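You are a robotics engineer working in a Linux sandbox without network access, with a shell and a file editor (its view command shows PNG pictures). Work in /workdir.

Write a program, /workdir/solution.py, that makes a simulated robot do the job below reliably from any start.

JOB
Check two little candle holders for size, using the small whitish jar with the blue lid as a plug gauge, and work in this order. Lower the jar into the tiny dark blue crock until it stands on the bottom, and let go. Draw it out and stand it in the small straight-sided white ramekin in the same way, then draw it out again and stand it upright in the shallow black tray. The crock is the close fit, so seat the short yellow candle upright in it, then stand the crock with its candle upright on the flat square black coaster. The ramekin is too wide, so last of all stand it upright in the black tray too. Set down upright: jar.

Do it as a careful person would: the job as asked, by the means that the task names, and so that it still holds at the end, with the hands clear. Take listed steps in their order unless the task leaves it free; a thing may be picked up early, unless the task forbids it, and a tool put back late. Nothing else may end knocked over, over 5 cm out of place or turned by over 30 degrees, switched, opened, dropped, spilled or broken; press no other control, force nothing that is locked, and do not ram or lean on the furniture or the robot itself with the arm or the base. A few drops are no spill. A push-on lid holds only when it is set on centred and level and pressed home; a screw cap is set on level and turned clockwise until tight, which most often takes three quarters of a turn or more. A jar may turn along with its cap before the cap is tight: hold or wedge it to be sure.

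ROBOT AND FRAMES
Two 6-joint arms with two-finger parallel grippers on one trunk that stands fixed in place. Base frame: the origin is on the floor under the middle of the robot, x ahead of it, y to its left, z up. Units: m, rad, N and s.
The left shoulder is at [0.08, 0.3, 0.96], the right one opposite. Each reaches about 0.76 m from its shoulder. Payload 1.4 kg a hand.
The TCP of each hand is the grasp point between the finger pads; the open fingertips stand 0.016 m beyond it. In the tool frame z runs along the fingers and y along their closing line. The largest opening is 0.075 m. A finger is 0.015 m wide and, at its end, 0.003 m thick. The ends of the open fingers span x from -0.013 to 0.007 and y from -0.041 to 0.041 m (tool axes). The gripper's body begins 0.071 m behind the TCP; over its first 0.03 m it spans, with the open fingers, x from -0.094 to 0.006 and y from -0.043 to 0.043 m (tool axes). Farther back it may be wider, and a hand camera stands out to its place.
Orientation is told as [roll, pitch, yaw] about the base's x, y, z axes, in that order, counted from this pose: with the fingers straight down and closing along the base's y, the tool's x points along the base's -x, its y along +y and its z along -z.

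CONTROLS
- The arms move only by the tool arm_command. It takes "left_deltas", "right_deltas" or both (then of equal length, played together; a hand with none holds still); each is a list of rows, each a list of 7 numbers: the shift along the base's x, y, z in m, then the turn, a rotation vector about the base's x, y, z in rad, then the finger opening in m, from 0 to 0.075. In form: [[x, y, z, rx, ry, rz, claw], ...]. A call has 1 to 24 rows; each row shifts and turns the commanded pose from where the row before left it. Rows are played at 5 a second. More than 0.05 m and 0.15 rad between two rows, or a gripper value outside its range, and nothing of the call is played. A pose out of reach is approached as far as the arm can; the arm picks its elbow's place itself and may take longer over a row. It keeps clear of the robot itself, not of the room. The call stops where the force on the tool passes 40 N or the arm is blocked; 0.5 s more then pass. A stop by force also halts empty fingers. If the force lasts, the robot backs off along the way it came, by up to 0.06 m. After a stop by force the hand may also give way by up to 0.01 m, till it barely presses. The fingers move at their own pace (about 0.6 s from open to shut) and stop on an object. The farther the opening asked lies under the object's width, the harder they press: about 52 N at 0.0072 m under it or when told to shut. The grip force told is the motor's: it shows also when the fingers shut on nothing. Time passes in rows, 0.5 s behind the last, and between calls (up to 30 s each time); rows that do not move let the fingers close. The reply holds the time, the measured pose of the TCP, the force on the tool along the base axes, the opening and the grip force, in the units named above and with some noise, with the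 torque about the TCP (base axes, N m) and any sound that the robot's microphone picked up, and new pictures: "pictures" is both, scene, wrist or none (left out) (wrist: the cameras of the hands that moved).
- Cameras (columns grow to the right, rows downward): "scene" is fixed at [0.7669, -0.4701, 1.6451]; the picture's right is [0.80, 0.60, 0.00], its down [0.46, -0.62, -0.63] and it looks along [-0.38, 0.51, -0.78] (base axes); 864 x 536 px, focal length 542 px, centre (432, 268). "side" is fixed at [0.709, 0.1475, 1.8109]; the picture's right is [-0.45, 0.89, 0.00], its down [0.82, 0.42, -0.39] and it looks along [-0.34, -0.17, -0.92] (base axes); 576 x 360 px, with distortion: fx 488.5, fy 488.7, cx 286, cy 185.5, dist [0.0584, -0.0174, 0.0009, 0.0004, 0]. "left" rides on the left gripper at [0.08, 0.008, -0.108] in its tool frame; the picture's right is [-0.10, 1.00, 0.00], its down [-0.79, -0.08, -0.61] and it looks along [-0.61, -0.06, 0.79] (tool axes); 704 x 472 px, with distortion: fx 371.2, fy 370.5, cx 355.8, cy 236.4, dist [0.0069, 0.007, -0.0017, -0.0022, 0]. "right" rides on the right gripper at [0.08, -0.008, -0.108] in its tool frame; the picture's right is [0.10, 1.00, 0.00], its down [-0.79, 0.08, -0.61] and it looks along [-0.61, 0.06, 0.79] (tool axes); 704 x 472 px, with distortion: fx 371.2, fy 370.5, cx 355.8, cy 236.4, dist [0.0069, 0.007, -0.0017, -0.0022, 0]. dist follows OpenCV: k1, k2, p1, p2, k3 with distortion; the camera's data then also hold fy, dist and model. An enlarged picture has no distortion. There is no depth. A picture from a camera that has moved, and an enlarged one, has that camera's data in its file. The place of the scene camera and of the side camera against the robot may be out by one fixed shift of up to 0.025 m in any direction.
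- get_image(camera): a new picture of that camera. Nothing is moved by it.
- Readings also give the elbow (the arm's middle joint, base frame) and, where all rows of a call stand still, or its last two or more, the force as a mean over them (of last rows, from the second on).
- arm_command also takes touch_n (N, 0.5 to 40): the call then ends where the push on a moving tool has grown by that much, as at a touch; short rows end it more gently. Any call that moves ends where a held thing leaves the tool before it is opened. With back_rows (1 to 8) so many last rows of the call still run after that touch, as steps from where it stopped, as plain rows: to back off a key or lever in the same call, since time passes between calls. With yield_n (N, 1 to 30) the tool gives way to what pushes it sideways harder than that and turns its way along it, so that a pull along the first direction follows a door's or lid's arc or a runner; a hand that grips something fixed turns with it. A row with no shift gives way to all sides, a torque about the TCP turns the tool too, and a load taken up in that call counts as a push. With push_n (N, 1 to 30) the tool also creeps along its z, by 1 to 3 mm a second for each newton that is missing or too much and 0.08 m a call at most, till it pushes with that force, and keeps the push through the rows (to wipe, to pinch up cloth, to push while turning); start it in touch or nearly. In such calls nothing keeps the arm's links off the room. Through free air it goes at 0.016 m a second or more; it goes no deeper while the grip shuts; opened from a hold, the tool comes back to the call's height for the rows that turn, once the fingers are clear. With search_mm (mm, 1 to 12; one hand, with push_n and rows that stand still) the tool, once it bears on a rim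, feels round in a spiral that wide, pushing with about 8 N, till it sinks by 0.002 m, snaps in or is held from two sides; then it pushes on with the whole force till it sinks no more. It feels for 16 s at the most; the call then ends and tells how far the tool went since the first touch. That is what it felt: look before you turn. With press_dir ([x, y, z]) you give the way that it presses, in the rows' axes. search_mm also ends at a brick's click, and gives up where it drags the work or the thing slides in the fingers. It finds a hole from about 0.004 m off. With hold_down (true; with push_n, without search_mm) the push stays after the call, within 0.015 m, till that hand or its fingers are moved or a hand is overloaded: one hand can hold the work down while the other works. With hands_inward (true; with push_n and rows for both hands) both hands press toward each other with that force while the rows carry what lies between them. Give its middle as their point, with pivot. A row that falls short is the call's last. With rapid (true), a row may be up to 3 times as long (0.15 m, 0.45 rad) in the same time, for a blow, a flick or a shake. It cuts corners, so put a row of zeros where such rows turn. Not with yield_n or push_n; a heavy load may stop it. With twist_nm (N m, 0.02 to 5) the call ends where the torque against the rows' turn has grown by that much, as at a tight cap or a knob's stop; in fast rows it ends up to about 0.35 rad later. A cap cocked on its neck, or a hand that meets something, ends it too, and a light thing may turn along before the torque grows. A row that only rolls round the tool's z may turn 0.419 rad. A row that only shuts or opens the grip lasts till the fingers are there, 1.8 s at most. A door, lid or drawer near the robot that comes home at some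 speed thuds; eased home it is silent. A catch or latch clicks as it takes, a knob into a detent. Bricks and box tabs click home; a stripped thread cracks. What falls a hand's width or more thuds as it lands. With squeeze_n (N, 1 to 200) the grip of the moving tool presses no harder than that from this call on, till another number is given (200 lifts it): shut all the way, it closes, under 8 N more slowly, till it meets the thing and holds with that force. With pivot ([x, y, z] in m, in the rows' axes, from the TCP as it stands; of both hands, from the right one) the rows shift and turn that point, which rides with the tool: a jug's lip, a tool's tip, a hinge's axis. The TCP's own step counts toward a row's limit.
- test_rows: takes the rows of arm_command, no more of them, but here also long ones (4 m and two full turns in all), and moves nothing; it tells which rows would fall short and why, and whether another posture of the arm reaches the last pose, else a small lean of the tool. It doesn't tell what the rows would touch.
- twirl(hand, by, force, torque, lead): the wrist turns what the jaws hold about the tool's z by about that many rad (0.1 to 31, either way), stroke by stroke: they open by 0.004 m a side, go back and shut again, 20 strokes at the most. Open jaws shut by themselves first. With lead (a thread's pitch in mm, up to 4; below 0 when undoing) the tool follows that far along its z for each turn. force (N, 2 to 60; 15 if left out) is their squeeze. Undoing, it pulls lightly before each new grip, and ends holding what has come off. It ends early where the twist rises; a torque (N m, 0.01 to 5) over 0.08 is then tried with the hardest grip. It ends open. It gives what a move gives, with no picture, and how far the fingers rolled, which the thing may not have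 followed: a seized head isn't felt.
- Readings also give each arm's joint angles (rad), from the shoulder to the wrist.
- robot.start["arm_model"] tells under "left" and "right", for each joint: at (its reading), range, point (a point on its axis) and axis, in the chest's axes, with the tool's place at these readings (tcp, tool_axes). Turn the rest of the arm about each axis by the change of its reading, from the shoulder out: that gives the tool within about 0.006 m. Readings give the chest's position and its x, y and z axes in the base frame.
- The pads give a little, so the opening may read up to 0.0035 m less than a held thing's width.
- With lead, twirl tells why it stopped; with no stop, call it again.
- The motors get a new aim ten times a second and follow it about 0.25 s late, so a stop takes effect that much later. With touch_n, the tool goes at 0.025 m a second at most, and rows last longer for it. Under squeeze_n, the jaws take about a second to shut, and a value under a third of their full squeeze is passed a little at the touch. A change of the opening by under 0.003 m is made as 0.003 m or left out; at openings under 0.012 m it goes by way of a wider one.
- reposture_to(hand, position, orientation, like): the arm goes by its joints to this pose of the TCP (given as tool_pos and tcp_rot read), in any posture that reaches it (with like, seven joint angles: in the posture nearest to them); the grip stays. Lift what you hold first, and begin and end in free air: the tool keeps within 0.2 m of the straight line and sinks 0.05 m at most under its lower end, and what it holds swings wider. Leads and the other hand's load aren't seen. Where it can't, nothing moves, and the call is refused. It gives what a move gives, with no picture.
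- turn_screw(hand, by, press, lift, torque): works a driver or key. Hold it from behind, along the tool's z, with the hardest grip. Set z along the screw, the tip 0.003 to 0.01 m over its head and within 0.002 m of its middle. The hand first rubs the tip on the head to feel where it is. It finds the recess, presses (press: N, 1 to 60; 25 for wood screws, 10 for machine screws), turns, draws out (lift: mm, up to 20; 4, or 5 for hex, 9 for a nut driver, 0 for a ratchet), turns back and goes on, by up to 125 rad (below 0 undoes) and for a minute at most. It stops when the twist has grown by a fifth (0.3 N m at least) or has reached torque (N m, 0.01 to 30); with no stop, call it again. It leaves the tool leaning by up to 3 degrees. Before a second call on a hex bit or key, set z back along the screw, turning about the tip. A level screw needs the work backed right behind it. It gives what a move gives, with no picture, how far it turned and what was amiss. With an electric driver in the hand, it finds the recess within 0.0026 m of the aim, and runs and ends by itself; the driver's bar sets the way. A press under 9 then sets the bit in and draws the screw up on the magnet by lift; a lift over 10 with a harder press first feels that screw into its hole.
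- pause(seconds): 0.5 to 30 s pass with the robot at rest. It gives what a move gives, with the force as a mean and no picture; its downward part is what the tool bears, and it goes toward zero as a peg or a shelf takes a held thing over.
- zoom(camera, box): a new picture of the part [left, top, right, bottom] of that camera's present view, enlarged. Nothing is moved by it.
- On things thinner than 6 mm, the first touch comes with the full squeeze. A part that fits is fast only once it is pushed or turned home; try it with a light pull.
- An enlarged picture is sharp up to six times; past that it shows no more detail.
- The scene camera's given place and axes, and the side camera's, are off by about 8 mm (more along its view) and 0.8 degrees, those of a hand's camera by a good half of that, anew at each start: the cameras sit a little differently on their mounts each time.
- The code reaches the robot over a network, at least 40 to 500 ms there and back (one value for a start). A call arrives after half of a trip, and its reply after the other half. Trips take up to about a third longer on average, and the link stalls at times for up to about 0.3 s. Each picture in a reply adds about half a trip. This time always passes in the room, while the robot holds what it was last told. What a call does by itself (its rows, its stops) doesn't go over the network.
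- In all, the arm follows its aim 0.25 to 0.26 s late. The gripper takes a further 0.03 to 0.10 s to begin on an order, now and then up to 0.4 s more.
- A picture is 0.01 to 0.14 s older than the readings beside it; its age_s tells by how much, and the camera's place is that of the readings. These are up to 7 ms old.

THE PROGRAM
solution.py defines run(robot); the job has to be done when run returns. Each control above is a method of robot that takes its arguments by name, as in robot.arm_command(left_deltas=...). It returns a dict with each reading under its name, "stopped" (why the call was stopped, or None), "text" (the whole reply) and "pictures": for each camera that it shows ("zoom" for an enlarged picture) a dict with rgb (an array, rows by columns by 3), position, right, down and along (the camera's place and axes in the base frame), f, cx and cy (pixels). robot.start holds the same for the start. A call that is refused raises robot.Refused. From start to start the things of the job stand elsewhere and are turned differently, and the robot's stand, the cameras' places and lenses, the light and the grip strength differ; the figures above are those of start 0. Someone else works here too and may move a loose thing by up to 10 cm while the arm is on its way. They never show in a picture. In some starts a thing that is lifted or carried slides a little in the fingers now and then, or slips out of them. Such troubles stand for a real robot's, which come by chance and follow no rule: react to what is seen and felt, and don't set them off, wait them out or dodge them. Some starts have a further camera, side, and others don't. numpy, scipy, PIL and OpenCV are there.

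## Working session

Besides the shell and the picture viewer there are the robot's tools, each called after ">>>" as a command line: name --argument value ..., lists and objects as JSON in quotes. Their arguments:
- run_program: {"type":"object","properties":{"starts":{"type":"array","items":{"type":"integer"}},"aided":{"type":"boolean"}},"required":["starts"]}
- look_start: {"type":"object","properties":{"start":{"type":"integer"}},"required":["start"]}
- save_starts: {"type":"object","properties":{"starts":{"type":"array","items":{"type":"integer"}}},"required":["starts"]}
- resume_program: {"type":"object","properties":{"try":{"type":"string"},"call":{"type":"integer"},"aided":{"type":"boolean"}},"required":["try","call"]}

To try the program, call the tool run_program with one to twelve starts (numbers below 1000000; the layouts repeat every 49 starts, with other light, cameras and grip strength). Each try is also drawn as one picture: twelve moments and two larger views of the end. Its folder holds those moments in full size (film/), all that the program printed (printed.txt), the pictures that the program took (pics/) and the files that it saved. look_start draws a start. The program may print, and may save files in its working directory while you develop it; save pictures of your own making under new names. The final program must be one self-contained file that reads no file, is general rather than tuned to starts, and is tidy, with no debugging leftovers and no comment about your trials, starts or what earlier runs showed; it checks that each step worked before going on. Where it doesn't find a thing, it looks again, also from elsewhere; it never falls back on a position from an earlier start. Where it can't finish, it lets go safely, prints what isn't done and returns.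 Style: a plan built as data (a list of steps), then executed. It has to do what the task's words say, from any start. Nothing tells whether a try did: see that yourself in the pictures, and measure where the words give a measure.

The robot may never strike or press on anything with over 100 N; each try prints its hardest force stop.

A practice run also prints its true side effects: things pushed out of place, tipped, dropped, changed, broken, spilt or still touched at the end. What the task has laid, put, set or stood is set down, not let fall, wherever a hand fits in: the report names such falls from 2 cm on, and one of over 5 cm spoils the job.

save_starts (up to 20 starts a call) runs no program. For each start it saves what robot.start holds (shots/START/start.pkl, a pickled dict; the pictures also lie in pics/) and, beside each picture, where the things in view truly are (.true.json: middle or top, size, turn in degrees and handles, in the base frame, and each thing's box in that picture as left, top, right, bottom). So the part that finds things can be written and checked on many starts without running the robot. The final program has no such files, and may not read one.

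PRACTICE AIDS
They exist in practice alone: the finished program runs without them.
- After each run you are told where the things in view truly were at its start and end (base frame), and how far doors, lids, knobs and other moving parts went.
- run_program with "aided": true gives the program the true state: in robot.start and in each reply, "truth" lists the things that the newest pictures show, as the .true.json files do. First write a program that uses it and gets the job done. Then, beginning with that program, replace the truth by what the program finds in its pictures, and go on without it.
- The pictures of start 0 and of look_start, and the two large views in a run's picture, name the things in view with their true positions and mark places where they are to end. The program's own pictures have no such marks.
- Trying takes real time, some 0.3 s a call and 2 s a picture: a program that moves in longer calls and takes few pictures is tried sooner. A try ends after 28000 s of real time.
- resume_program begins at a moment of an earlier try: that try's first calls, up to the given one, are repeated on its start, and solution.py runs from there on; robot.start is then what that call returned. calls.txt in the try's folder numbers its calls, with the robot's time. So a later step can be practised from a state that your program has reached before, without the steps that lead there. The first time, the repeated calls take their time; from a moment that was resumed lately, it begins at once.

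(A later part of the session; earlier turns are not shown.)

>>> run_program --starts '[138,139,140,141,142,143,144,145,146,147,148,149]' --aided true

```text
start 138: the program ran to its end; ended at 2441 s after 787 calls; force stops 0; side effects: miniature jar broken; spilled 53 ml or g; miniature jar was dropped, not set down; something was spilt; miniature jar was let fall 6094 cm into its place; picture: runs/047_start138/film.png
truly, at the start (base frame, m): miniature jar middle [0.595, 0.039, 0.917], turned 76.0 degrees; blue pot top [0.681, -0.012, 0.886], turned -104.0 degrees; ramekin top [0.66, 0.12, 0.888], turned 90.0 degrees; black drip tray middle [0.577, 0.313, 0.892], turned -77.0 degrees; votive candle middle [0.502, 0.063, 0.905], turned 157.0 degrees; miniature blue crock middle [0.681, -0.012, 0.908], turned -104.0 degrees; slate coaster middle [0.67, -0.137, 0.884], turned 152.0 degrees; ramekin middle [0.66, 0.12, 0.897], turned 90.0 degrees; canning table middle drawer middle [0.656, 0.45, 0.743], slid to 0.0 (shut 0.0, open 0.36); canning table right drawer middle [0.656, -0.143, 0.743], slid to 0.0 (shut 0.0, open 0.36); juice glass middle [0.81, -0.25, 0.925], turned -90.0 degrees; half-frozen pork cube middle [0.787, 0.503, 0.898], turned 150.0 degrees; half-frozen pork cube middle [0.81, 0.464, 0.898], turned -90.0 degrees
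truly, at the end (base frame, m): miniature jar middle [-8.637, 167.644, -60.0], turned 99.0 degrees; blue pot top [0.548, 0.142, 0.886], turned -110.0 degrees; ramekin top [0.526, -0.038, 0.888], turned 169.0 degrees; black drip tray middle [0.577, 0.313, 0.892], turned -77.0 degrees; votive candle middle [0.502, 0.063, 0.905], turned 157.0 degrees; miniature blue crock middle [0.548, 0.142, 0.908], turned -110.0 degrees; slate coaster middle [0.67, -0.137, 0.884], turned 152.0 degrees; ramekin middle [0.526, -0.038, 0.897], turned 169.0 degrees
truly, parts that move: canning table middle drawer slides from 0 (shut) to 360 (open) mm: 0 at the start, 0 to 0 on the way, 0 at the end; canning table right drawer slides from 0 (shut) to 360 (open) mm: 0 at the start, 0 to 0 on the way, 0 at the end; citrus press lever turns from 0 (shut) to 85 (open) degrees: 0 at the start, 0 to 0 on the way, 0 at the end
Setback: the jar is not where it should be.
Setback: the jar has slipped out of the fingers.
Setback: the jar has slipped out of the fingers.
Setback: the jar is not where it should be.
Setback: the jar is not where it should be.
Setback: the jar is not where it should be.
Setback: the jar is not where it should be.
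Setback: no hand can move the jar.
Setback: the jar is not where it should be.
Setback: the jar is not where it should be.
Setback: no hand can move the jar.
Setback: the jar is not where it should be.
Setback: the jar is not where it should be.
Setback: no hand can move the jar.
Not done: standing the jar in or on the tray.
Not done: standing the candle in or on the crock.
Not done: standing the crock in or on the coaster.
Not done: standing the ramekin in or on the tray.

start 139: the program ran to its end; ended at 570 s after 340 calls; force stops 0; side effects: none; picture: runs/047_start139/film.png
truly, at the start (base frame, m): miniature jar middle [0.49, -0.049, 0.917], turned 24.0 degrees; blue pot top [0.615, -0.081, 0.886], turned -19.0 degrees; ramekin top [0.571, 0.004, 0.888], turned 2.0 degrees; black drip tray middle [0.56, 0.264, 0.892], turned 129.0 degrees; votive candle middle [0.459, -0.299, 0.905], turned 141.0 degrees; miniature blue crock middle [0.615, -0.081, 0.908], turned -19.0 degrees; slate coaster middle [0.475, -0.19, 0.884], turned -68.0 degrees; ramekin middle [0.571, 0.004, 0.897], turned 2.0 degrees; canning table middle drawer middle [0.606, 0.35, 0.743], slid to 0.0 (shut 0.0, open 0.36); canning table right drawer middle [0.606, -0.243, 0.743], slid to 0.0 (shut 0.0, open 0.36); half-frozen pork cube middle [0.737, 0.403, 0.898], turned 150.0 degrees
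truly, at the end (base frame, m): miniature jar middle [0.619, 0.221, 0.921], turned 65.0 degrees; blue pot top [0.618, -0.079, 0.886], turned -16.0 degrees; ramekin top [0.571, 0.005, 0.888], turned 2.0 degrees; black drip tray middle [0.56, 0.264, 0.892], turned 129.0 degrees; votive candle middle [0.618, -0.081, 0.911], turned 89.0 degrees; miniature blue crock middle [0.618, -0.079, 0.908], turned -16.0 degrees; slate coaster middle [0.475, -0.19, 0.884], turned -68.0 degrees; ramekin middle [0.571, 0.005, 0.897], turned 2.0 degrees; masa dough ball middle [0.762, -0.034, 0.902]; dough plate middle [0.76, -0.035, 0.892], turned -90.0 degrees; juice glass middle [0.76, -0.35, 0.925], turned -90.0 degrees; citrus press middle [0.88, -0.21, 0.984], turned -90.0 degrees; tortilla press middle [0.861, 0.15, 0.907], turned -90.0 degrees
truly, parts that move: canning table middle drawer slides from 0 (shut) to 360 (open) mm: 0 at the start, 0 to 0 on the way, 0 at the end; canning table right drawer slides from 0 (shut) to 360 (open) mm: 0 at the start, 0 to 0 on the way, 0 at the end; citrus press lever turns from 0 (shut) to 85 (open) degrees: 0 at the start, 0 to 0 on the way, 0 at the end
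Setback: the jar has been moved.
Setback: the candle has slipped out of the fingers.
recovered

start 140: the program ran to its end; ended at 802 s after 308 calls; force stops 0; side effects: none; picture: runs/047_start140/film.png
truly, at the start (base frame, m): miniature jar middle [0.424, 0.161, 0.917], turned 119.0 degrees; blue pot top [0.608, -0.085, 0.886], turned 105.0 degrees; ramekin top [0.626, 0.158, 0.888], turned 160.0 degrees; black drip tray middle [0.493, 0.374, 0.892], turned -110.0 degrees; votive candle middle [0.421, -0.01, 0.905], turned -60.0 degrees; miniature blue crock middle [0.608, -0.085, 0.908], turned 105.0 degrees; slate coaster middle [0.504, -0.14, 0.884], turned 99.0 degrees; ramekin middle [0.626, 0.158, 0.897], turned 160.0 degrees; canning table middle drawer middle [0.606, 0.5, 0.743], slid to 0.0 (shut 0.0, open 0.36); canning table right drawer middle [0.606, -0.093, 0.743], slid to 0.0 (shut 0.0, open 0.36)
truly, at the end (base frame, m): miniature jar middle [0.556, 0.111, 0.917], turned -142.0 degrees; blue pot top [0.61, -0.085, 0.886], turned 105.0 degrees; ramekin top [0.626, 0.158, 0.888], turned 160.0 degrees; black drip tray middle [0.493, 0.374, 0.892], turned -110.0 degrees; votive candle middle [0.42, -0.01, 0.9], turned -49.0 degrees; miniature blue crock middle [0.61, -0.085, 0.908], turned 105.0 degrees; slate coaster middle [0.504, -0.14, 0.884], turned 99.0 degrees; ramekin middle [0.626, 0.158, 0.897], turned 160.0 degrees
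truly, parts that move: canning table middle drawer slides from 0 (shut) to 360 (open) mm: 0 at the start, 0 to 0 on the way, 0 at the end; canning table right drawer slides from 0 (shut) to 360 (open) mm: 0 at the start, 0 to 0 on the way, 0 at the end; citrus press lever turns from 0 (shut) to 85 (open) degrees: 0 at the start, 0 to 0 on the way, 0 at the end; tortilla press lever turns from 0 (shut) to 100 (open) degrees: -0 at the start, -0 to -0 on the way, -0 at the end
Setback: the jar has been moved.
Setback: the jar has slipped out of the fingers.
Setback: the jar has slipped out of the fingers.
Setback: the jar has slipped out of the fingers.
Setback: the candle is not where it should be.
Setback: no hand can move the jar.
Setback: no hand can move the jar.
Setback: no hand can move the jar.
Setback: no hand can move the jar.
Setback: no hand can move the jar.
Setback: no hand can move the jar.
Setback: no hand can move the jar.
Setback: no hand can move the jar.
Setback: no hand can move the jar.
Not done: standing the jar in or on the ramekin.
Not done: standing the jar in or on the tray.
Not done: standing the candle in or on the crock.
Not done: standing the crock in or on the coaster.
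Not done: standing the ramekin in or on the tray.

start 141: the program ran to its end; ended at 590 s after 339 calls; force stops 0; side effects: none; picture: runs/047_start141/film.png
truly, at the start (base frame, m): miniature jar middle [0.474, 0.002, 0.917], turned -20.0 degrees; blue pot top [0.647, -0.172, 0.886], turned 36.0 degrees; ramekin top [0.593, 0.03, 0.888], turned 152.0 degrees; black drip tray middle [0.584, 0.243, 0.892], turned -162.0 degrees; votive candle middle [0.494, -0.158, 0.905], turned -129.0 degrees; miniature blue crock middle [0.647, -0.172, 0.908], turned 36.0 degrees; slate coaster middle [0.528, -0.313, 0.884], turned -131.0 degrees; ramekin middle [0.593, 0.03, 0.897], turned 152.0 degrees; canning table middle drawer middle [0.656, 0.4, 0.743], slid to 0.0 (shut 0.0, open 0.36); canning table right drawer middle [0.656, -0.193, 0.743], slid to 0.0 (shut 0.0, open 0.36); juice glass middle [0.81, -0.3, 0.925], turned -90.0 degrees
truly, at the end (base frame, m): miniature jar middle [0.65, 0.272, 0.921], turned -1.0 degrees; blue pot top [0.653, -0.169, 0.886], turned 30.0 degrees; ramekin top [0.591, 0.032, 0.888], turned 153.0 degrees; black drip tray middle [0.584, 0.243, 0.892], turned -162.0 degrees; votive candle middle [0.652, -0.168, 0.911], turned -170.0 degrees; miniature blue crock middle [0.653, -0.169, 0.908], turned 30.0 degrees; slate coaster middle [0.528, -0.313, 0.884], turned -131.0 degrees; ramekin middle [0.591, 0.032, 0.897], turned 153.0 degrees; juice glass middle [0.81, -0.3, 0.925], turned -90.0 degrees; masa dough ball middle [0.812, 0.016, 0.902]; dough plate middle [0.81, 0.015, 0.892], turned -90.0 degrees; citrus press middle [0.93, -0.16, 0.984], turned -90.0 degrees; orange half middle [0.88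, -0.44, 0.91], turned -90.0 degrees; orange half middle [0.952, -0.44, 0.91], turned -90.0 degrees; fruit board middle [0.95, -0.44, 0.887], turned 0.0 degrees
truly, parts that move: canning table middle drawer slides from 0 (shut) to 360 (open) mm: 0 at the start, 0 to 0 on the way, 0 at the end; canning table right drawer slides from 0 (shut) to 360 (open) mm: 0 at the start, 0 to 0 on the way, 0 at the end; citrus press lever turns from 0 (shut) to 85 (open) degrees: 0 at the start, 0 to 0 on the way, 0 at the end
Setback: the candle has slipped out of the fingers.
Setback: the candle has slipped out of the fingers.
Setback: the candle has slipped out of the fingers.
Setback: the candle has slipped out of the fingers.
Setback: the candle has slipped out of the fingers.
recovered

start 142: the program ran to its end; ended at 586 s after 328 calls; force stops 0; side effects: none; picture: runs/047_start142/film.png
truly, at the start (base frame, m): miniature jar middle [0.522, 0.113, 0.917], turned -161.0 degrees; blue pot top [0.627, -0.023, 0.886], turned 58.0 degrees; ramekin top [0.608, 0.094, 0.888], turned -172.0 degrees; black drip tray middle [0.512, 0.355, 0.892], turned 76.0 degrees; votive candle middle [0.492, 0.008, 0.905], turned 179.0 degrees; miniature blue crock middle [0.627, -0.023, 0.908], turned 58.0 degrees; slate coaster middle [0.641, -0.292, 0.884], turned -95.0 degrees; ramekin middle [0.608, 0.094, 0.897], turned -172.0 degrees; canning table middle drawer middle [0.606, 0.45, 0.743], slid to 0.0 (shut 0.0, open 0.36); canning table right drawer middle [0.606, -0.143, 0.743], slid to 0.0 (shut 0.0, open 0.36)
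truly, at the end (base frame, m): miniature jar middle [0.538, 0.396, 0.921], turned -131.0 degrees; blue pot top [0.631, -0.018, 0.886], turned 56.0 degrees; ramekin top [0.61, 0.094, 0.888], turned -171.0 degrees; black drip tray middle [0.512, 0.355, 0.892], turned 75.0 degrees; votive candle middle [0.631, -0.019, 0.911], turned 127.0 degrees; miniature blue crock middle [0.631, -0.018, 0.908], turned 56.0 degrees; slate coaster middle [0.641, -0.292, 0.884], turned -95.0 degrees; ramekin middle [0.61, 0.094, 0.897], turned -171.0 degrees; masa dough ball middle [0.762, 0.066, 0.902]; dough plate middle [0.76, 0.065, 0.892], turned -90.0 degrees; juice glass middle [0.76, -0.25, 0.925], turned -90.0 degrees; citrus press middle [0.88, -0.11, 0.984], turned -90.0 degrees; tortilla press middle [0.861, 0.25, 0.907], turned -90.0 degrees; citrus press lever middle [0.962, -0.11, 1.188], turned to 0.0 degrees (shut 0.0, open 85.0)
truly, parts that move: canning table middle drawer slides from 0 (shut) to 360 (open) mm: 0 at the start, 0 to 0 on the way, 0 at the end; canning table right drawer slides from 0 (shut) to 360 (open) mm: 0 at the start, 0 to 0 on the way, 0 at the end; citrus press lever turns from 0 (shut) to 85 (open) degrees: 0 at the start, 0 to 0 on the way, 0 at the end; tortilla press lever turns from 0 (shut) to 100 (open) degrees: -0 at the start, -0 to -0 on the way, -0 at the end
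Setback: the candle has slipped out of the fingers.
Setback: the candle has slipped out of the fingers.
Setback: the candle has slipped out of the fingers.
Setback: the candle has slipped out of the fingers.
Setback: the candle has slipped out of the fingers.
recovered

start 143: the program ran to its end; ended at 576 s after 335 calls; force stops 0; side effects: none; picture: runs/047_start143/film.png
truly, at the start (base frame, m): miniature jar middle [0.465, 0.079, 0.917], turned -16.0 degrees; blue pot top [0.689, -0.107, 0.886], turned 172.0 degrees; ramekin top [0.491, 0.175, 0.888], turned -147.0 degrees; black drip tray middle [0.523, 0.324, 0.892], turned -178.0 degrees; votive candle middle [0.516, -0.087, 0.905], turned 14.0 degrees; miniature blue crock middle [0.689, -0.107, 0.908], turned 172.0 degrees; slate coaster middle [0.52, -0.255, 0.884], turned 34.0 degrees; ramekin middle [0.491, 0.175, 0.897], turned -147.0 degrees; canning table middle drawer middle [0.606, 0.45, 0.743], slid to 0.0 (shut 0.0, open 0.36); canning table right drawer middle [0.606, -0.143, 0.743], slid to 0.0 (shut 0.0, open 0.36)
truly, at the end (base frame, m): miniature jar middle [0.571, 0.316, 0.921], turned 12.0 degrees; blue pot top [0.691, -0.108, 0.886], turned 173.0 degrees; ramekin top [0.492, 0.178, 0.888], turned -147.0 degrees; black drip tray middle [0.523, 0.324, 0.892], turned -178.0 degrees; votive candle middle [0.692, -0.108, 0.911], turned 15.0 degrees; miniature blue crock middle [0.691, -0.108, 0.908], turned 173.0 degrees; slate coaster middle [0.52, -0.255, 0.884], turned 34.0 degrees; ramekin middle [0.492, 0.178, 0.897], turned -147.0 degrees; juice glass middle [0.76, -0.25, 0.925], turned -90.0 degrees; masa dough ball middle [0.762, 0.066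, 0.902]; dough plate middle [0.76, 0.065, 0.892], turned -90.0 degrees; canning table right drawer middle [0.606, -0.143, 0.743], slid to 0.0 (shut 0.0, open 0.36); citrus press middle [0.88, -0.11, 0.984], turned -90.0 degrees; orange half middle [0.83, -0.39, 0.91], turned -90.0 degrees; citrus press lever middle [0.962, -0.11, 1.188], turned to 0.0 degrees (shut 0.0, open 85.0); orange half middle [0.902, -0.39, 0.91], turned -90.0 degrees
truly, parts that move: canning table middle drawer slides from 0 (shut) to 360 (open) mm: 0 at the start, 0 to 0 on the way, 0 at the end; canning table right drawer slides from 0 (shut) to 360 (open) mm: 0 at the start, 0 to 0 on the way, 0 at the end; citrus press lever turns from 0 (shut) to 85 (open) degrees: 0 at the start, 0 to 0 on the way, 0 at the end
Setback: the candle has slipped out of the fingers.
Setback: the candle has slipped out of the fingers.
Setback: the candle has slipped out of the fingers.
Setback: the candle has slipped out of the fingers.
Setback: the candle has slipped out of the fingers.
recovered

start 144: the program ran to its end; ended at 522 s after 318 calls; force stops 0; side effects: none; picture: runs/047_start144/film.png
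truly, at the start (base frame, m): miniature jar middle [0.468, -0.04, 0.917], turned -108.0 degrees; blue pot top [0.56, -0.045, 0.886], turned 132.0 degrees; ramekin top [0.596, 0.071, 0.888], turned 39.0 degrees; black drip tray middle [0.51, 0.258, 0.892], turned -29.0 degrees; votive candle middle [0.416, -0.125, 0.905], turned -91.0 degrees; miniature blue crock middle [0.56, -0.045, 0.908], turned 132.0 degrees; slate coaster middle [0.508, -0.169, 0.884], turned 104.0 degrees; ramekin middle [0.596, 0.071, 0.897], turned 39.0 degrees; canning table middle drawer middle [0.606, 0.45, 0.743], slid to 0.0 (shut 0.0, open 0.36); canning table right drawer middle [0.606, -0.143, 0.743], slid to 0.0 (shut 0.0, open 0.36)
truly, at the end (base frame, m): miniature jar middle [0.573, 0.213, 0.921], turned -89.0 degrees; blue pot top [0.561, -0.044, 0.886], turned 132.0 degrees; ramekin top [0.598, 0.07, 0.888], turned 39.0 degrees; black drip tray middle [0.51, 0.258, 0.892], turned -29.0 degrees; votive candle middle [0.562, -0.045, 0.911], turned -146.0 degrees; miniature blue crock middle [0.561, -0.044, 0.908], turned 132.0 degrees; slate coaster middle [0.508, -0.169, 0.884], turned 104.0 degrees; ramekin middle [0.598, 0.07, 0.897], turned 39.0 degrees; masa dough ball middle [0.762, 0.066, 0.902]; dough plate middle [0.76, 0.065, 0.892], turned -90.0 degrees; juice glass middle [0.76, -0.25, 0.925], turned -90.0 degrees; citrus press middle [0.88, -0.11, 0.984], turned -90.0 degrees
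truly, parts that move: canning table middle drawer slides from 0 (shut) to 360 (open) mm: 0 at the start, 0 to 0 on the way, 0 at the end; canning table right drawer slides from 0 (shut) to 360 (open) mm: 0 at the start, 0 to 0 on the way, 0 at the end; citrus press lever turns from 0 (shut) to 85 (open) degrees: 0 at the start, 0 to 0 on the way, 0 at the end; tortilla press lever turns from 0 (shut) to 100 (open) degrees: -0 at the start, -0 to -0 on the way, -0 at the end
Setback: the candle has slipped out of the fingers.
Setback: the candle has slipped out of the fingers.
Setback: the candle has slipped out of the fingers.
Setback: the candle has slipped out of the fingers.
Setback: the candle has slipped out of the fingers.
recovered

start 145: the program ran to its end; ended at 299 s after 182 calls; force stops 0; side effects: none; picture: runs/047_start145/film.png
truly, at the start (base frame, m): miniature jar middle [0.429, 0.04, 0.917], turned 120.0 degrees; blue pot top [0.603, -0.009, 0.886], turned 160.0 degrees; ramekin top [0.542, 0.193, 0.888], turned 125.0 degrees; black drip tray middle [0.584, 0.402, 0.892], turned -109.0 degrees; votive candle middle [0.508, -0.036, 0.905], turned -163.0 degrees; miniature blue crock middle [0.603, -0.009, 0.908], turned 160.0 degrees; slate coaster middle [0.601, -0.159, 0.884], turned 105.0 degrees; ramekin middle [0.542, 0.193, 0.897], turned 125.0 degrees; canning table right drawer middle [0.606, -0.143, 0.743], slid to 0.0 (shut 0.0, open 0.36); canning table middle drawer middle [0.606, 0.45, 0.743], slid to 0.0 (shut 0.0, open 0.36)
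truly, at the end (base frame, m): miniature jar middle [0.575, 0.337, 0.921], turned -148.0 degrees; blue pot top [0.603, -0.007, 0.886], turned 161.0 degrees; ramekin top [0.544, 0.192, 0.888], turned 125.0 degrees; black drip tray middle [0.584, 0.402, 0.892], turned -109.0 degrees; votive candle middle [0.508, -0.036, 0.905], turned -163.0 degrees; miniature blue crock middle [0.603, -0.007, 0.908], turned 161.0 degrees; slate coaster middle [0.601, -0.159, 0.884], turned 105.0 degrees; ramekin middle [0.544, 0.192, 0.897], turned 125.0 degrees; half-frozen pork cube middle [0.76, 0.464, 0.898], turned -90.0 degrees; half-frozen pork cube middle [0.737, 0.503, 0.898], turned 150.0 degrees; canning table middle drawer middle [0.606, 0.45, 0.743], slid to 0.0 (shut 0.0, open 0.36); pork dish middle [0.76, 0.49, 0.895], turned -90.0 degrees; half-frozen pork cube middle [0.783, 0.503, 0.898], turned 30.0 degrees; masa dough ball middle [0.762, 0.066, 0.902]; dough plate middle [0.76, 0.065, 0.892], turned -90.0 degrees; tortilla press middle [0.861, 0.25, 0.907], turned -90.0 degrees
truly, parts that move: canning table right drawer slides from 0 (shut) to 360 (open) mm: 0 at the start, 0 to 0 on the way, 0 at the end; canning table middle drawer slides from 0 (shut) to 360 (open) mm: 0 at the start, 0 to 0 on the way, 0 at the end; citrus press lever turns from 0 (shut) to 85 (open) degrees: 0 at the start, 0 to 0 on the way, 0 at the end
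Setback: the jar has been moved.
Setback: the jar has slipped out of the fingers.
recovered

start 146: the program ran to its end; ended at 462 s after 243 calls; force stops 0; side effects: none; picture: runs/047_start146/film.png
truly, at the start (base frame, m): miniature jar middle [0.535, 0.067, 0.917], turned 85.0 degrees; blue pot top [0.617, 0.046, 0.886], turned 72.0 degrees; ramekin top [0.482, 0.15, 0.888], turned 98.0 degrees; black drip tray middle [0.468, 0.331, 0.892], turned 78.0 degrees; votive candle middle [0.527, 0.002, 0.905], turned 47.0 degrees; miniature blue crock middle [0.617, 0.046, 0.908], turned 72.0 degrees; slate coaster middle [0.627, -0.1, 0.884], turned -72.0 degrees; ramekin middle [0.482, 0.15, 0.897], turned 98.0 degrees; canning table middle drawer middle [0.606, 0.5, 0.743], slid to 0.0 (shut 0.0, open 0.36); canning table right drawer middle [0.606, -0.093, 0.743], slid to 0.0 (shut 0.0, open 0.36)
truly, at the end (base frame, m): miniature jar middle [0.475, 0.285, 0.921], turned 86.0 degrees; blue pot top [0.619, 0.045, 0.886], turned 72.0 degrees; ramekin top [0.479, 0.151, 0.888], turned 96.0 degrees; black drip tray middle [0.468, 0.331, 0.892], turned 78.0 degrees; votive candle middle [0.527, 0.002, 0.905], turned 47.0 degrees; miniature blue crock middle [0.619, 0.045, 0.908], turned 72.0 degrees; slate coaster middle [0.627, -0.1, 0.884], turned -72.0 degrees; ramekin middle [0.479, 0.151, 0.897], turned 96.0 degrees; canning table middle drawer middle [0.606, 0.5, 0.743], slid to 0.0 (shut 0.0, open 0.36); masa dough ball middle [0.762, 0.116, 0.902]; dough plate middle [0.76, 0.115, 0.892], turned -90.0 degrees; half-frozen pork cube middle [0.76, 0.514, 0.898], turned -90.0 degrees; half-frozen pork cube middle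 [0.737, 0.553, 0.898], turned 150.0 degrees; pork dish middle [0.76, 0.54, 0.895], turned -90.0 degrees
truly, parts that move: canning table middle drawer slides from 0 (shut) to 360 (open) mm: 0 at the start, 0 to 0 on the way, 0 at the end; canning table right drawer slides from 0 (shut) to 360 (open) mm: 0 at the start, 0 to 0 on the way, 0 at the end; citrus press lever turns from 0 (shut) to 85 (open) degrees: 0 at the start, 0 to 0 on the way, 0 at the end
Setback: the jar has slipped out of the fingers.
Setback: the jar has slipped out of the fingers.
recovered

start 147: the program ran to its end; ended at 699 s after 340 calls; force stops 0; side effects: none; picture: runs/047_start147/film.png
truly, at the start (base frame, m): miniature jar middle [0.447, -0.107, 0.917], turned 129.0 degrees; blue pot top [0.593, -0.218, 0.886], turned 80.0 degrees; ramekin top [0.54, -0.121, 0.888], turned 109.0 degrees; black drip tray middle [0.503, 0.218, 0.892], turned 123.0 degrees; votive candle middle [0.379, -0.185, 0.905], turned -167.0 degrees; miniature blue crock middle [0.593, -0.218, 0.908], turned 80.0 degrees; slate coaster middle [0.459, -0.305, 0.884], turned -44.0 degrees; ramekin middle [0.54, -0.121, 0.897], turned 109.0 degrees; canning table right drawer middle [0.556, -0.293, 0.743], slid to 0.0 (shut 0.0, open 0.36); canning table middle drawer middle [0.556, 0.3, 0.743], slid to 0.0 (shut 0.0, open 0.36); half-frozen pork cube middle [0.687, 0.353, 0.898], turned 150.0 degrees; half-frozen pork cube middle [0.71, 0.314, 0.898], turned -90.0 degrees; pork dish middle [0.71, 0.34, 0.895], turned -90.0 degrees; juice glass middle [0.71, -0.4, 0.925], turned -90.0 degrees; half-frozen pork cube middle [0.733, 0.353, 0.898], turned 30.0 degrees
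truly, at the end (base frame, m): miniature jar middle [0.538, 0.176, 0.921], turned 147.0 degrees; blue pot top [0.596, -0.218, 0.886], turned 82.0 degrees; ramekin top [0.541, -0.118, 0.888], turned 110.0 degrees; black drip tray middle [0.503, 0.218, 0.892], turned 123.0 degrees; votive candle middle [0.597, -0.218, 0.911], turned -114.0 degrees; miniature blue crock middle [0.596, -0.218, 0.908], turned 82.0 degrees; slate coaster middle [0.459, -0.305, 0.884], turned -44.0 degrees; ramekin middle [0.541, -0.118, 0.897], turned 110.0 degrees; juice glass middle [0.71, -0.4, 0.925], turned -90.0 degrees; masa dough ball middle [0.712, -0.084, 0.902]; dough plate middle [0.71, -0.085, 0.892], turned -90.0 degrees; citrus press middle [0.83, -0.26, 0.984], turned -90.0 degrees; orange half middle [0.78, -0.54, 0.91], turned -90.0 degrees; citrus press lever middle [0.912, -0.26, 1.188], turned to 0.0 degrees (shut 0.0, open 85.0); orange half middle [0.852, -0.54, 0.91], turned -90.0 degrees; fruit board middle [0.85, -0.54, 0.887], turned 0.0 degrees
truly, parts that move: canning table right drawer slides from 0 (shut) to 360 (open) mm: 0 at the start, 0 to 0 on the way, 0 at the end; canning table middle drawer slides from 0 (shut) to 360 (open) mm: 0 at the start, 0 to 0 on the way, 0 at the end; citrus press lever turns from 0 (shut) to 85 (open) degrees: 0 at the start, 0 to 0 on the way, 0 at the end
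Setback: the candle has been moved.
Setback: the candle has slipped out of the fingers.
Setback: the candle has slipped out of the fingers.
Setback: the candle has slipped out of the fingers.
Setback: the candle has slipped out of the fingers.
Setback: the candle has slipped out of the fingers.
recovered

start 148: the program ran to its end; ended at 524 s after 332 calls; force stops 0; side effects: none; picture: runs/047_start148/film.png
truly, at the start (base frame, m): miniature jar middle [0.511, -0.046, 0.917], turned 179.0 degrees; blue pot top [0.674, -0.159, 0.886], turned 1.0 degrees; ramekin top [0.623, -0.029, 0.888], turned -147.0 degrees; black drip tray middle [0.488, 0.249, 0.892], turned 71.0 degrees; votive candle middle [0.471, -0.115, 0.905], turned 148.0 degrees; miniature blue crock middle [0.674, -0.159, 0.908], turned 1.0 degrees; slate coaster middle [0.55, -0.266, 0.884], turned 28.0 degrees; ramekin middle [0.623, -0.029, 0.897], turned -147.0 degrees; canning table middle drawer middle [0.606, 0.35, 0.743], slid to 0.0 (shut 0.0, open 0.36); canning table right drawer middle [0.606, -0.243, 0.743], slid to 0.0 (shut 0.0, open 0.36); half-frozen pork cube middle [0.737, 0.403, 0.898], turned 150.0 degrees
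truly, at the end (base frame, m): miniature jar middle [0.468, 0.189, 0.921], turned -161.0 degrees; blue pot top [0.677, -0.159, 0.886], turned 1.0 degrees; ramekin top [0.623, -0.029, 0.888], turned -147.0 degrees; black drip tray middle [0.488, 0.249, 0.892], turned 71.0 degrees; votive candle middle [0.677, -0.16, 0.911], turned 93.0 degrees; miniature blue crock middle [0.677, -0.159, 0.908], turned 1.0 degrees; slate coaster middle [0.55, -0.266, 0.884], turned 28.0 degrees; ramekin middle [0.623, -0.029, 0.897], turned -147.0 degrees; masa dough ball middle [0.762, -0.034, 0.902]; dough plate middle [0.76, -0.035, 0.892], turned -90.0 degrees; juice glass middle [0.76, -0.35, 0.925], turned -90.0 degrees; canning table right drawer middle [0.606, -0.243, 0.743], slid to 0.0 (shut 0.0, open 0.36); citrus press middle [0.88, -0.21, 0.984], turned -90.0 degrees; citrus press lever middle [0.962, -0.21, 1.188], turned to 0.0 degrees (shut 0.0, open 85.0); orange half middle [0.83, -0.49, 0.91], turned -90.0 degrees; tortilla press middle [0.861, 0.15, 0.907], turned -90.0 degrees
truly, parts that move: canning table middle drawer slides from 0 (shut) to 360 (open) mm: 0 at the start, 0 to 0 on the way, 0 at the end; canning table right drawer slides from 0 (shut) to 360 (open) mm: 0 at the start, 0 to 0 on the way, 0 at the end; citrus press lever turns from 0 (shut) to 85 (open) degrees: 0 at the start, 0 to 0 on the way, 0 at the end; tortilla press lever turns from 0 (shut) to 100 (open) degrees: -0 at the start, -0 to -0 on the way, -0 at the end
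Setback: the candle has slipped out of the fingers.
Setback: the candle has slipped out of the fingers.
Setback: the candle has slipped out of the fingers.
Setback: the candle has slipped out of the fingers.
Setback: the candle has slipped out of the fingers.
recovered

start 149: the program ran to its end; ended at 752 s after 341 calls; force stops 0; side effects: none; picture: runs/047_start149/film.png
truly, at the start (base frame, m): miniature jar middle [0.434, -0.019, 0.917], turned 147.0 degrees; blue pot top [0.516, -0.117, 0.886], turned -26.0 degrees; ramekin top [0.585, 0.007, 0.888], turned -67.0 degrees; black drip tray middle [0.577, 0.137, 0.892], turned -179.0 degrees; votive candle middle [0.426, -0.261, 0.905], turned 75.0 degrees; miniature blue crock middle [0.516, -0.117, 0.908], turned -26.0 degrees; slate coaster middle [0.637, -0.198, 0.884], turned 179.0 degrees; ramekin middle [0.585, 0.007, 0.897], turned -67.0 degrees; canning table right drawer middle [0.606, -0.243, 0.743], slid to 0.0 (shut 0.0, open 0.36); canning table middle drawer middle [0.606, 0.35, 0.743], slid to 0.0 (shut 0.0, open 0.36)
truly, at the end (base frame, m): miniature jar middle [0.651, 0.149, 0.921], turned 157.0 degrees; blue pot top [0.519, -0.118, 0.886], turned -27.0 degrees; ramekin top [0.584, 0.008, 0.888], turned -67.0 degrees; black drip tray middle [0.577, 0.137, 0.892], turned -179.0 degrees; votive candle middle [0.52, -0.117, 0.911], turned 72.0 degrees; miniature blue crock middle [0.519, -0.118, 0.908], turned -27.0 degrees; slate coaster middle [0.637, -0.198, 0.884], turned 179.0 degrees; ramekin middle [0.584, 0.008, 0.897], turned -67.0 degrees; canning table right drawer middle [0.606, -0.243, 0.743], slid to 0.0 (shut 0.0, open 0.36); masa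 dough ball middle [0.762, -0.034, 0.902]; dough plate middle [0.76, -0.035, 0.892], turned -90.0 degrees; juice glass middle [0.76, -0.35, 0.925], turned -90.0 degrees
truly, parts that move: canning table right drawer slides from 0 (shut) to 360 (open) mm: 0 at the start, 0 to 0 on the way, 0 at the end; canning table middle drawer slides from 0 (shut) to 360 (open) mm: 0 at the start, 0 to 0 on the way, 0 at the end; citrus press lever turns from 0 (shut) to 85 (open) degrees: 0 at the start, 0 to 0 on the way, 0 at the end; tortilla press lever turns from 0 (shut) to 100 (open) degrees: -0 at the start, -0 to -0 on the way, -0 at the end
Setback: the candle has slipped out of the fingers.
Setback: the candle has slipped out of the fingers.
Setback: the candle has slipped out of the fingers.
Setback: the candle has slipped out of the fingers.
Setback: the candle has been moved.
Setback: the candle has slipped out of the fingers.
recovered
```

```bash
cd /workdir; cp dev/final_v12.py solution.py; grep -v '^  c' runs/047_start138/dbg.txt | cut -c1-230 | sed 's/maperr.*coa\[[^]]*\]//' | awk '/SETBACK/{f=1} f' | head -70
```

```text
SETBACK c20 the jar is not where it should be
L3 c20 r jar: ram 0.06/0.5 cro 0.19/0.8 can 0.22/0.4 jar 0.26/0.7 tra 0.15/0.4 coa 0.00/0.0 | jump[0.5 0.4 0.6][0.1 -0.2 -0.0] z0.0 lean0.0 0.4s FAIL the jar is not where it should be
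HUNT c24 jar 0.86 [512 -8 917] [-0.00 -0.00 1.00] true [512 7 917] 0
W6 c24 unseen [] moved ['jar[-84 -32]']  jar axis[0.00 0.00 1.00] truetilt 0
MOVE right jar > crock [0 0 0] tilt 65 effort 5.6  skew 0.00 h 63
W7 c27 unseen [] moved []  jar axis[0.00 0.00 1.00] truetilt 0
L4 c28 r jar: ram 0.69/0.6 cro 0.73/1.0 can 0.95/0.8 jar 0.94/0.8 tra 0.77/0.7 | jump[0.5 -3.5 -0.9][-0.4 -0.3 0.1] z-0.3 lean0.6 0.5s 
L5 c33 r jar: ram 0.91/0.5 cro 0.89/1.0 can 0.97/0.7 jar 0.79/1.0 tra 0.56/0.5 | jump[-1.0 -0.8 0.1][-0.2 -0.1 0.0] z-0.3 lean1.1 0.5s 
L6 c36 r jar: ram 0.94/0.5 cro 0.84/1.0 can 0.97/0.7 jar 0.81/1.0 tra 0.32/0.5 | jump[-0.5 -0.8 0.1][0.1 -0.2 -0.1] z0.3 lean0.4 0.5s 
W8 c45 unseen [] moved [] 
L7 c46 r crock: jar 0.83/0.8 ram 0.96/0.3 cro 0.98/0.3 | jump[-1.3 2.0 -0.4][-0.1 0.1 0.4] slip[0.4 0.4 -0.7] lean2.9 rel[-37.5 -70.0 102.4] true[-37 -70 102] 0.4s 
L8 c49 r crock: jar 0.81/0.8 ram 0.97/0.4 cro 0.92/0.5 | jump[2.6 -1.1 -1.1][-0.1 0.0 0.0] slip[0.0 0.4 0.1] lean0.9 rel[-11.8 -37.5 80.8] true[-13 -38 82] 0.4s 
L9 c53 r crock: jar 0.81/0.8 ram 1.00/0.3 cro 0.97/0.3 | jump[-0.1 1.1 -0.4][-0.1 -0.0 0.1] slip[0.1 -0.1 -0.1] lean0.4 rel[0.8 2.0 70.5] true[-1 2 71] 0.4s 
L10 c58 r crock: jar 0.91/0.5 ram 0.99/0.5 cro 0.90/0.5 | jump[0.1 0.6 -1.4][-0.1 0.1 0.1] slip[1.3 -0.1 -1.1] lean0.9 rel[-1.9 0.5 51.4] true[-1 1 52] 0.4s 
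L11 c70 r jar: ram 0.95/0.8 cro 0.92/0.5 coa 0.00/0.0 jar 0.87/0.5 | jump[0.0 -1.8 1.5][0.0 -0.2 -0.3] z6.0 lean1.0 0.4s 
MOVE left ramekin > None [625 50 880] tilt 50 effort 12.3  skew 0.00 h 24
W9 c75 unseen [] moved []  jar[1 -13]
L12 c76 l ramekin: ram 0.90/1.0 cro 0.64/0.8 tra 0.97/0.2 coa 0.95/0.5 jar 0.93/0.6 | jump[1.4 0.4 -2.4][-0.0 0.3 -0.1] 0.4s 
L13 c79 l ramekin: ram 0.78/1.0 cro 0.75/0.8 tra 0.00/0.2 coa 0.92/0.3 jar 0.89/0.2 | jump[-0.4 -1.5 -1.8][0.2 0.1 0.1] 0.4s 
L14 c83 l ramekin: ram 0.70/0.8 cro 0.62/0.8 jar 0.81/0.2 | jump[-0.3 0.2 -0.8][-0.1 0.1 -0.0] 0.3s 
W10 c95 unseen ['candle'] moved []  jar[2 -15]
L15 c96 l None: ram 0.87/0.7 cro 0.00/0.0 can 0.15/0.3 coa 0.96/1.0 jar 0.99/0.2 | jump[1.5 1.3 -1.5][-0.1 -0.2 0.2] slip[-0.9 0.1 -1.6] lean1.7 0.4s 
L16 c100 l None: ram 0.91/0.8 cro 0.78/0.4 coa 0.96/1.0 jar 0.95/0.5 | jump[0.4 0.4 -0.2][-0.1 0.1 0.1] slip[0.1 -0.2 0.2] lean0.6 0.3s 
L17 c103 l None: ram 0.90/0.7 cro 0.74/0.4 coa 0.95/1.0 jar 0.94/0.4 | jump[1.1 0.6 -0.9][0.1 -0.0 0.0] slip[0.1 0.1 -0.5] lean0.2 0.3s 
L18 c111 l ramekin: cro 0.73/0.6 can 0.64/0.7 coa 0.98/0.6 jar 0.95/0.5 ram 0.92/1.0 | jump[-0.1 -2.6 -0.7][-0.1 0.2 -0.4] z-0.7 lean0.2 0.4s 
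MOVE right jar > ramekin [0 0 0] tilt 65 effort 5.9  skew 0.00 h 63
W11 c116 unseen [] moved []  jar[2 -15] ram[1 -13]
L19 c117 r jar: cro 0.92/0.6 jar 0.93/0.6 ram 0.97/0.6 | jump[-0.2 -0.2 1.6][-0.3 -0.2 -0.2] 0.3s 
L20 c123 r jar: cro 0.89/0.7 coa 0.00/0.0 jar 0.89/0.5 ram 0.92/0.7 | jump[0.6 0.3 0.2][-0.1 -0.1 -0.1] 0.3s 
L21 c126 r jar: cro 0.83/0.9 coa 0.00/0.0 jar 0.92/0.5 ram 0.82/0.6 | jump[-0.5 1.0 -0.1][-0.1 0.0 -0.0] 0.3s 
W12 c141 unseen [] moved []  ram[1 -14]
L22 c142 r ramekin: jar 0.87/0.8 cro 0.93/0.5 tra 0.88/0.3 ram 0.98/0.7 | jump[-0.6 0.3 1.1][-0.3 -0.1 0.3] slip[-0.6 0.2 -0.9] lean1.5 rel[-27.2 -79.9 79.0] true[-27 -81 81] 0.5s 
L23 c146 r ramekin: jar 0.84/0.8 cro 0.95/0.7 tra 0.89/0.3 ram 0.97/0.5 | jump[1.5 -1.4 -0.6][-0.1 0.0 0.0] slip[-0.1 -0.2 -0.2] lean0.5 rel[-7.5 -37.9 71.9] true[-8 -39 74] 0.4s 
L24 c149 r ramekin: jar 0.79/0.8 cro 0.95/0.7 tra 0.79/0.3 ram 0.89/0.3 | jump[0.4 -0.8 -0.5][0.0 -0.0 0.1] slip[0.2 0.0 -0.2] lean0.1 rel[0.5 -2.3 62.6] true[0 -3 65] 0.4s 
L25 c155 r ramekin: jar 0.89/0.5 cro 0.92/0.7 tra 0.83/0.4 ram 0.97/0.6 | jump[0.0 0.4 -0.4][-0.1 0.0 -0.0] slip[1.4 -0.5 -1.4] lean0.7 rel[-2.3 2.3 44.9] true[-1 3 48] 0.4s 
L26 c163 r jar: cro 0.93/0.8 tra 0.74/0.5 ram 0.98/0.6 jar 0.86/0.7 | jump[0.5 -0.5 0.4][0.0 -0.1 -0.1] z8.5 lean0.4 0.4s 
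MOVE left jar > tray [-65 12 0] tilt 50 effort 0.9  skew 0.00 h 50
W13 c168 unseen [] moved []  ram[0 -14] jar[-2 -15]
L27 c169 l jar: cro 0.76/0.6 coa 0.97/1.0 ram 0.93/0.7 jar 0.84/0.8 | jump[1.0 -0.3 -0.9][-0.3 -0.3 0.3] 0.5s 
L28 c175 l jar: cro 0.76/0.4 can 0.65/0.2 coa 0.96/1.0 ram 0.79/0.8 jar 0.91/0.7 | jump[1.1 0.2 -1.5][0.1 0.1 0.0] 0.5s 
L29 c178 l jar: cro 0.80/0.2 coa 0.96/1.0 ram 0.75/0.7 jar 0.87/0.7 | jump[0.8 0.6 -0.4][0.0 0.0 0.1] 0.4s 
  TEXT time_s: 322.9 | left_tool_pos: [0.631, 0.0629, 0.9987] | left_tcp_rot: [0.047, -0.867, -0.55] | left_ft_force: [-7.2, 3.1, -3.0] | left_moment: [-0.02, -0.07, -0.06] | left_opening: 0.0045 | left_grip_force: 0.0 | left_join
SETBACK c190 the jar has slipped out of the fingers
HUNT c196 jar 0.85 [627 49 925] [-0.00 -0.00 1.00] true [627 64 925] 0
W14 c196 unseen [] moved ['jar[-7 -0]']  ram[1 -15] jar[-0 -15] jar axis[0.00 0.00 1.00] truetilt 0
MOVE left jar > tray [-65 12 0] tilt 50 effort 0.9  skew 0.00 h 50
W15 c199 unseen [] moved []  ram[1 -15] jar[-0 -15] jar axis[0.00 0.00 1.00] truetilt 0
L30 c200 l jar: cro 0.74/0.6 coa 0.97/1.0 ram 0.92/0.7 jar 0.84/0.8 | jump[0.5 -2.0 0.1][-0.3 -0.2 0.0] z7.8 lean0.2 0.4s 
L31 c203 l jar: cro 0.70/0.4 coa 0.96/1.0 ram 0.86/0.8 jar 0.85/0.8 | jump[0.5 0.5 -1.1][0.1 0.0 0.0] z8.3 lean1.0 0.5s 
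L32 c206 l jar: cro 0.79/0.2 coa 0.96/1.0 ram 0.80/0.7 jar 0.88/0.7 | jump[0.7 0.1 -0.4][-0.0 -0.0 -0.0] z8.1 lean0.4 0.5s 
DROP jar row 15 [512 258 943]
SETBACK c219 the jar has slipped out of the fingers
HUNT c225 jar 0.32 [634 41 934] [0.53 -0.59 0.61] true [-8637 167644 -60000] 90
W16 c225 unseen ['jar'] moved []  ram[0 -14] jar[9149 -167385] jar axis[-0.00 -0.00 1.00] truetilt 90
HUNT c230 jar 0.31 [638 54 933] [0.78 0.24 0.57] true [-8637 167644 -60000] 90
W17 c230 unseen ['jar'] moved []  ram[0 -14] jar[9149 -167385] jar axis[-0.00 -0.00 1.00] truetilt 90
HUNT c236 jar 0.30 [634 41 934] [0.53 -0.59 0.60] true [-8637 167644 -60000] 90
W18 c236 unseen ['jar'] moved []  ram[0 -14] jar[9149 -167385] jar axis[-0.00 -0.00 1.00] truetilt 90
HUNT c241 jar 0.01 [613 381 922] [0.04 0.03 1.00] true [-8637 167644 -60000] 90
W19 c241 unseen ['jar'] moved []  ram[0 -14] jar[9149 -167385] jar axis[-0.00 -0.00 1.00] truetilt 90
HUNT c244 jar 0.18 [693 -25 924] [0.00 0.00 1.00] true [-8637 167644 -60000] 90
W20 c244 unseen ['jar'] moved []  ram[0 -14] jar[9149 -167385] jar axis[-0.00 -0.00 1.00] truetilt 90
HUNT c247 jar 0.26 [508 259 917] [0.00 0.00 1.00] true [-8637 167644 -60000] 90
W21 c247 unseen ['jar'] moved []  ram[0 -14] jar[9149 -167385] jar axis[-0.00 -0.00 1.00] truetilt 90
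HUNT c251 jar 0.00 true [-8637 167644 -60000] 90
W22 c251 unseen ['jar'] moved []  ram[0 -14] jar[9149 -167385] jar axis[-0.00 -0.00 1.00] truetilt 90
HUNT c254 jar 0.17 [691 -25 924] [0.00 0.00 1.00] true [-8637 167644 -60000] 90
W23 c254 unseen ['jar'] moved []  ram[0 -14] jar[9149 -167385] jar axis[-0.00 -0.00 1.00] truetilt 90
HUNT c257 jar 0.18 [683 -26 924] [0.00 0.00 1.00] true [-8637 167644 -60000] 90
W24 c257 unseen ['jar'] moved []  ram[0 -14] jar[9149 -167385] jar axis[-0.00 -0.00 1.00] truetilt 90
```

```bash
cd /workdir; grep -v '^  c' runs/047_start140/dbg.txt | cut -c1-330 | sed 's/maperr.*coa\[[^]]*\]//' | awk '/DROP/{f=1} f' | grep -v TEXT | head -70 | cut -c1-230
```

```text
DROP jar row 7 [571 21 943]
SETBACK c87 the jar has slipped out of the fingers
HUNT c93 jar 0.84 [571 4 917] [0.00 -0.00 1.00] true [568 -8 917] 0
W10 c93 unseen [] moved ['jar[1 -18]']  jar[3 12] jar axis[0.00 0.00 1.00] truetilt 0
UPRIGHT, again
MOVE left jar > ramekin [0 0 0] tilt 45 effort 0.4  skew 0.00 h 50
W11 c96 unseen [] moved []  jar[3 12] jar axis[0.00 0.00 1.00] truetilt 0
L14 c97 l jar: ram 0.91/0.4 cro 0.82/0.7 coa 0.93/0.9 jar 0.88/1.0 | jump[-0.3 0.2 0.7][0.2 0.0 0.1] z0.1 lean0.2 0.4s 
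L15 c100 l jar: cro 0.67/0.4 coa 0.96/0.6 jar 0.92/1.0 | jump[0.5 -0.4 0.4][0.0 0.1 -0.0] z0.3 lean0.0 0.3s 
L16 c106 l jar: cro 0.66/0.4 coa 0.98/0.5 jar 0.86/1.0 | jump[0.1 -0.6 0.0][-0.0 -0.0 -0.1] z0.3 lean0.7 0.3s 
DROP jar row 4 [582 65 925]
SETBACK c118 the jar has slipped out of the fingers
HUNT c125 jar 0.79 [575 51 917] [0.01 -0.00 1.00] true [572 40 917] 0
W12 c125 unseen [] moved ['jar[-7 -14]']  jar[3 11] jar axis[0.00 0.00 1.00] truetilt 0
UPRIGHT, again
MOVE left jar > ramekin [0 0 0] tilt 45 effort 0.8  skew 0.00 h 50
W13 c128 unseen [] moved []  jar[3 11] jar axis[0.00 0.00 1.00] truetilt 0
L17 c129 l jar: ram 0.91/1.0 cro 0.88/1.0 coa 0.89/0.2 jar 0.89/1.0 | jump[0.0 0.7 0.4][0.0 0.1 -0.1] z0.1 lean0.5 0.3s 
L18 c135 l jar: ram 0.92/1.0 cro 0.84/1.0 jar 0.85/1.0 | jump[-0.0 -1.1 0.5][0.1 0.1 -0.1] z0.5 lean0.3 0.3s 
L19 c141 l jar: ram 0.90/1.0 cro 0.69/1.0 tra 0.00/0.0 jar 0.80/1.0 | jump[0.3 0.4 -0.3][0.0 0.0 0.1] z-0.1 lean1.3 0.3s 
DROP jar row 15 [607 169 954]
SETBACK c150 the jar has slipped out of the fingers
HUNT c157 jar 0.73 [565 118 901] [-0.76 -0.65 0.00] true [562 106 901] 90
W14 c157 unseen [] moved ['jar[-13 -27]']  jar[3 12] jar axis[-0.76 -0.65 0.00] truetilt 90
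MOVE left jar > None [575 100 880] tilt 60 effort 9.0  skew 0.00 h 48
W15 c160 unseen [] moved []  jar[3 12] jar axis[-0.76 -0.65 0.00] truetilt 90
L20 c161 l None: ram 0.97/1.0 cro 0.77/1.0 tra 0.86/0.3 coa 0.98/0.2 jar 0.92/1.0 | jump[-0.4 13.8 -3.1][0.1 1.8 -0.2] 1.6s 
MOVE left jar > None [550 125 880] tilt 60 effort 8.3  skew 0.00 h 48
W16 c165 unseen [] moved []  jar[2 12] jar axis[-0.75 -0.66 -0.01] truetilt 90
L21 c166 r None: ram 0.95/0.9 cro 0.88/1.0 can 0.96/1.0 tra 0.91/0.4 coa 1.00/0.4 jar 0.81/1.0 | jump[1.8 2.9 -2.1][-2.8 0.6 -0.9] 2.2s 
MOVE left jar > None [550 125 880] tilt 60 effort 7.6  skew 0.00 h 48
W17 c171 unseen ['candle'] moved []  jar[2 11] jar axis[-0.75 -0.66 -0.01] truetilt 90
L22 c172 l jar: cro 0.35/0.2 can 0.44/0.1 tra 0.00/0.0 coa 0.00/0.0 jar 0.81/0.8 | jump[1.7 3.3 0.2][0.3 0.1 0.2] z23.1 lean94.9 0.4s 
L23 c178 l jar: tra 0.00/0.0 coa 0.00/0.0 jar 0.75/0.9 | jump[-0.3 -0.7 -1.6][0.1 0.2 0.0] z23.7 lean93.6 0.3s 
L24 c181 l jar: ram 0.89/0.3 jar 0.82/1.0 | jump[-0.4 -1.6 -0.5][0.3 0.3 -0.2] z23.0 lean91.6 0.2s 
W18 c194 unseen ['candle'] moved [] 
L25 c195 l None: jar 0.81/0.8 ram 0.48/1.0 cro 0.57/1.0 coa 0.17/0.3 | jump[0.3 -2.1 -0.3][1.0 0.0 0.2] slip[0.9 -0.5 -1.9] lean1.8 0.4s 
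L26 c199 l None: jar 0.80/0.8 ram 0.47/1.0 cro 0.47/1.0 | jump[0.1 0.6 1.3][-0.0 -0.0 -0.0] slip[0.1 -0.0 -0.2] lean0.2 0.9s 
L27 c202 l None: jar 0.73/0.8 ram 0.46/1.0 cro 0.80/1.0 | jump[-0.7 0.9 0.4][0.1 0.1 -0.3] slip[0.4 0.2 -0.1] lean0.4 0.8s 
L28 c210 l jar: ram 0.95/1.0 cro 0.66/1.0 coa 0.97/0.3 jar 0.84/0.9 | jump[-0.8 -0.2 -1.4][-0.4 0.1 0.1] z0.5 lean0.8 0.4s 
HUNT c214 jar 0.80 [559 123 917] [0.01 -0.00 1.00] true [556 111 917] 0
W19 c214 unseen ['candle'] moved ['jar[0 0]']  jar[3 12] jar axis[0.00 0.00 1.00] truetilt 0
W20 c217 unseen ['candle'] moved []  jar[3 12] jar axis[0.00 0.00 1.00] truetilt 0
W21 c220 unseen ['candle'] moved []  jar[3 12] jar axis[0.00 0.00 1.00] truetilt 0
W22 c224 unseen ['candle'] moved []  jar[3 12] jar axis[0.00 0.00 1.00] truetilt 0
W23 c226 unseen ['candle'] moved []  jar[3 12] jar axis[0.00 0.00 1.00] truetilt 0
W24 c228 unseen ['candle'] moved []  jar[3 12] jar axis[0.00 0.00 1.00] truetilt 0
W25 c232 unseen ['candle'] moved []  jar[3 12] jar axis[0.00 0.00 1.00] truetilt 0
W26 c234 unseen ['candle'] moved []  jar[3 12] jar axis[0.00 0.00 1.00] truetilt 0
W27 c236 unseen ['candle'] moved []  jar[3 12] jar axis[0.00 0.00 1.00] truetilt 0
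SETBACK c238 the candle is not where it should be
HUNT c240 candle 1.00 [424 1 900] [0.76 0.65 -0.00] true [420 -10 900] 90
HUNT c241 jar 0.80 [559 123 917] [0.01 -0.00 1.00] true [556 111 917] 0
W28 c241 unseen [] moved ['candle[-18 -16]', 'jar[0 0]']  jar[3 12] jar axis[0.00 0.00 1.00] truetilt 0 candle axis[0.76 0.65 -0.00] truetilt 90
MOVE none
SETBACK c241 no hand can move the jar
HUNT c243 candle 1.00 [424 1 900] [0.76 0.66 -0.01] true [420 -10 900] 90
HUNT c245 jar 0.82 [559 123 917] [0.01 -0.00 1.00] true [556 111 917] 0
W29 c245 unseen [] moved ['candle[0 -0]', 'jar[-0 0]']  jar[3 12] jar axis[0.00 0.00 1.00] truetilt 0 candle axis[0.76 0.66 -0.01] truetilt 90
MOVE none
SETBACK c245 no hand can move the jar
HUNT c247 candle 1.00 [424 1 900] [0.76 0.65 -0.00] true [420 -10 900] 90
HUNT c249 jar 0.83 [559 123 917] [0.01 -0.00 1.00] true [556 111 917] 0
W30 c249 unseen [] moved ['candle[-0 0]', 'jar[-0 -0]']  jar[3 12] jar axis[0.00 0.00 1.00] truetilt 0 candle axis[0.76 0.65 -0.00] truetilt 90
MOVE none
W31 c252 unseen [] moved []  jar[3 12] jar axis[0.00 0.00 1.00] truetilt 0 candle axis[0.76 0.65 -0.00] truetilt 90
L29 c253 l None: ram 0.95/0.7 cro 0.75/1.0 can 0.94/1.0 coa 1.00/0.8 jar 0.84/0.8 | jump[0.1 15.1 -4.7][0.7 1.5 0.1] 1.6s 
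MOVE none
W32 c258 unseen [] moved []  jar[3 12] jar axis[-0.02 -0.01 1.00] truetilt 0 candle axis[0.77 0.64 -0.01] truetilt 90
L30 c259 r None: ram 0.93/0.5 cro 0.85/0.7 can 0.98/1.0 tra 0.87/0.7 coa 0.93/0.7 jar 0.76/1.0 | jump[3.9 4.3 -3.3][-2.3 0.7 -0.5] 2.4s 
```

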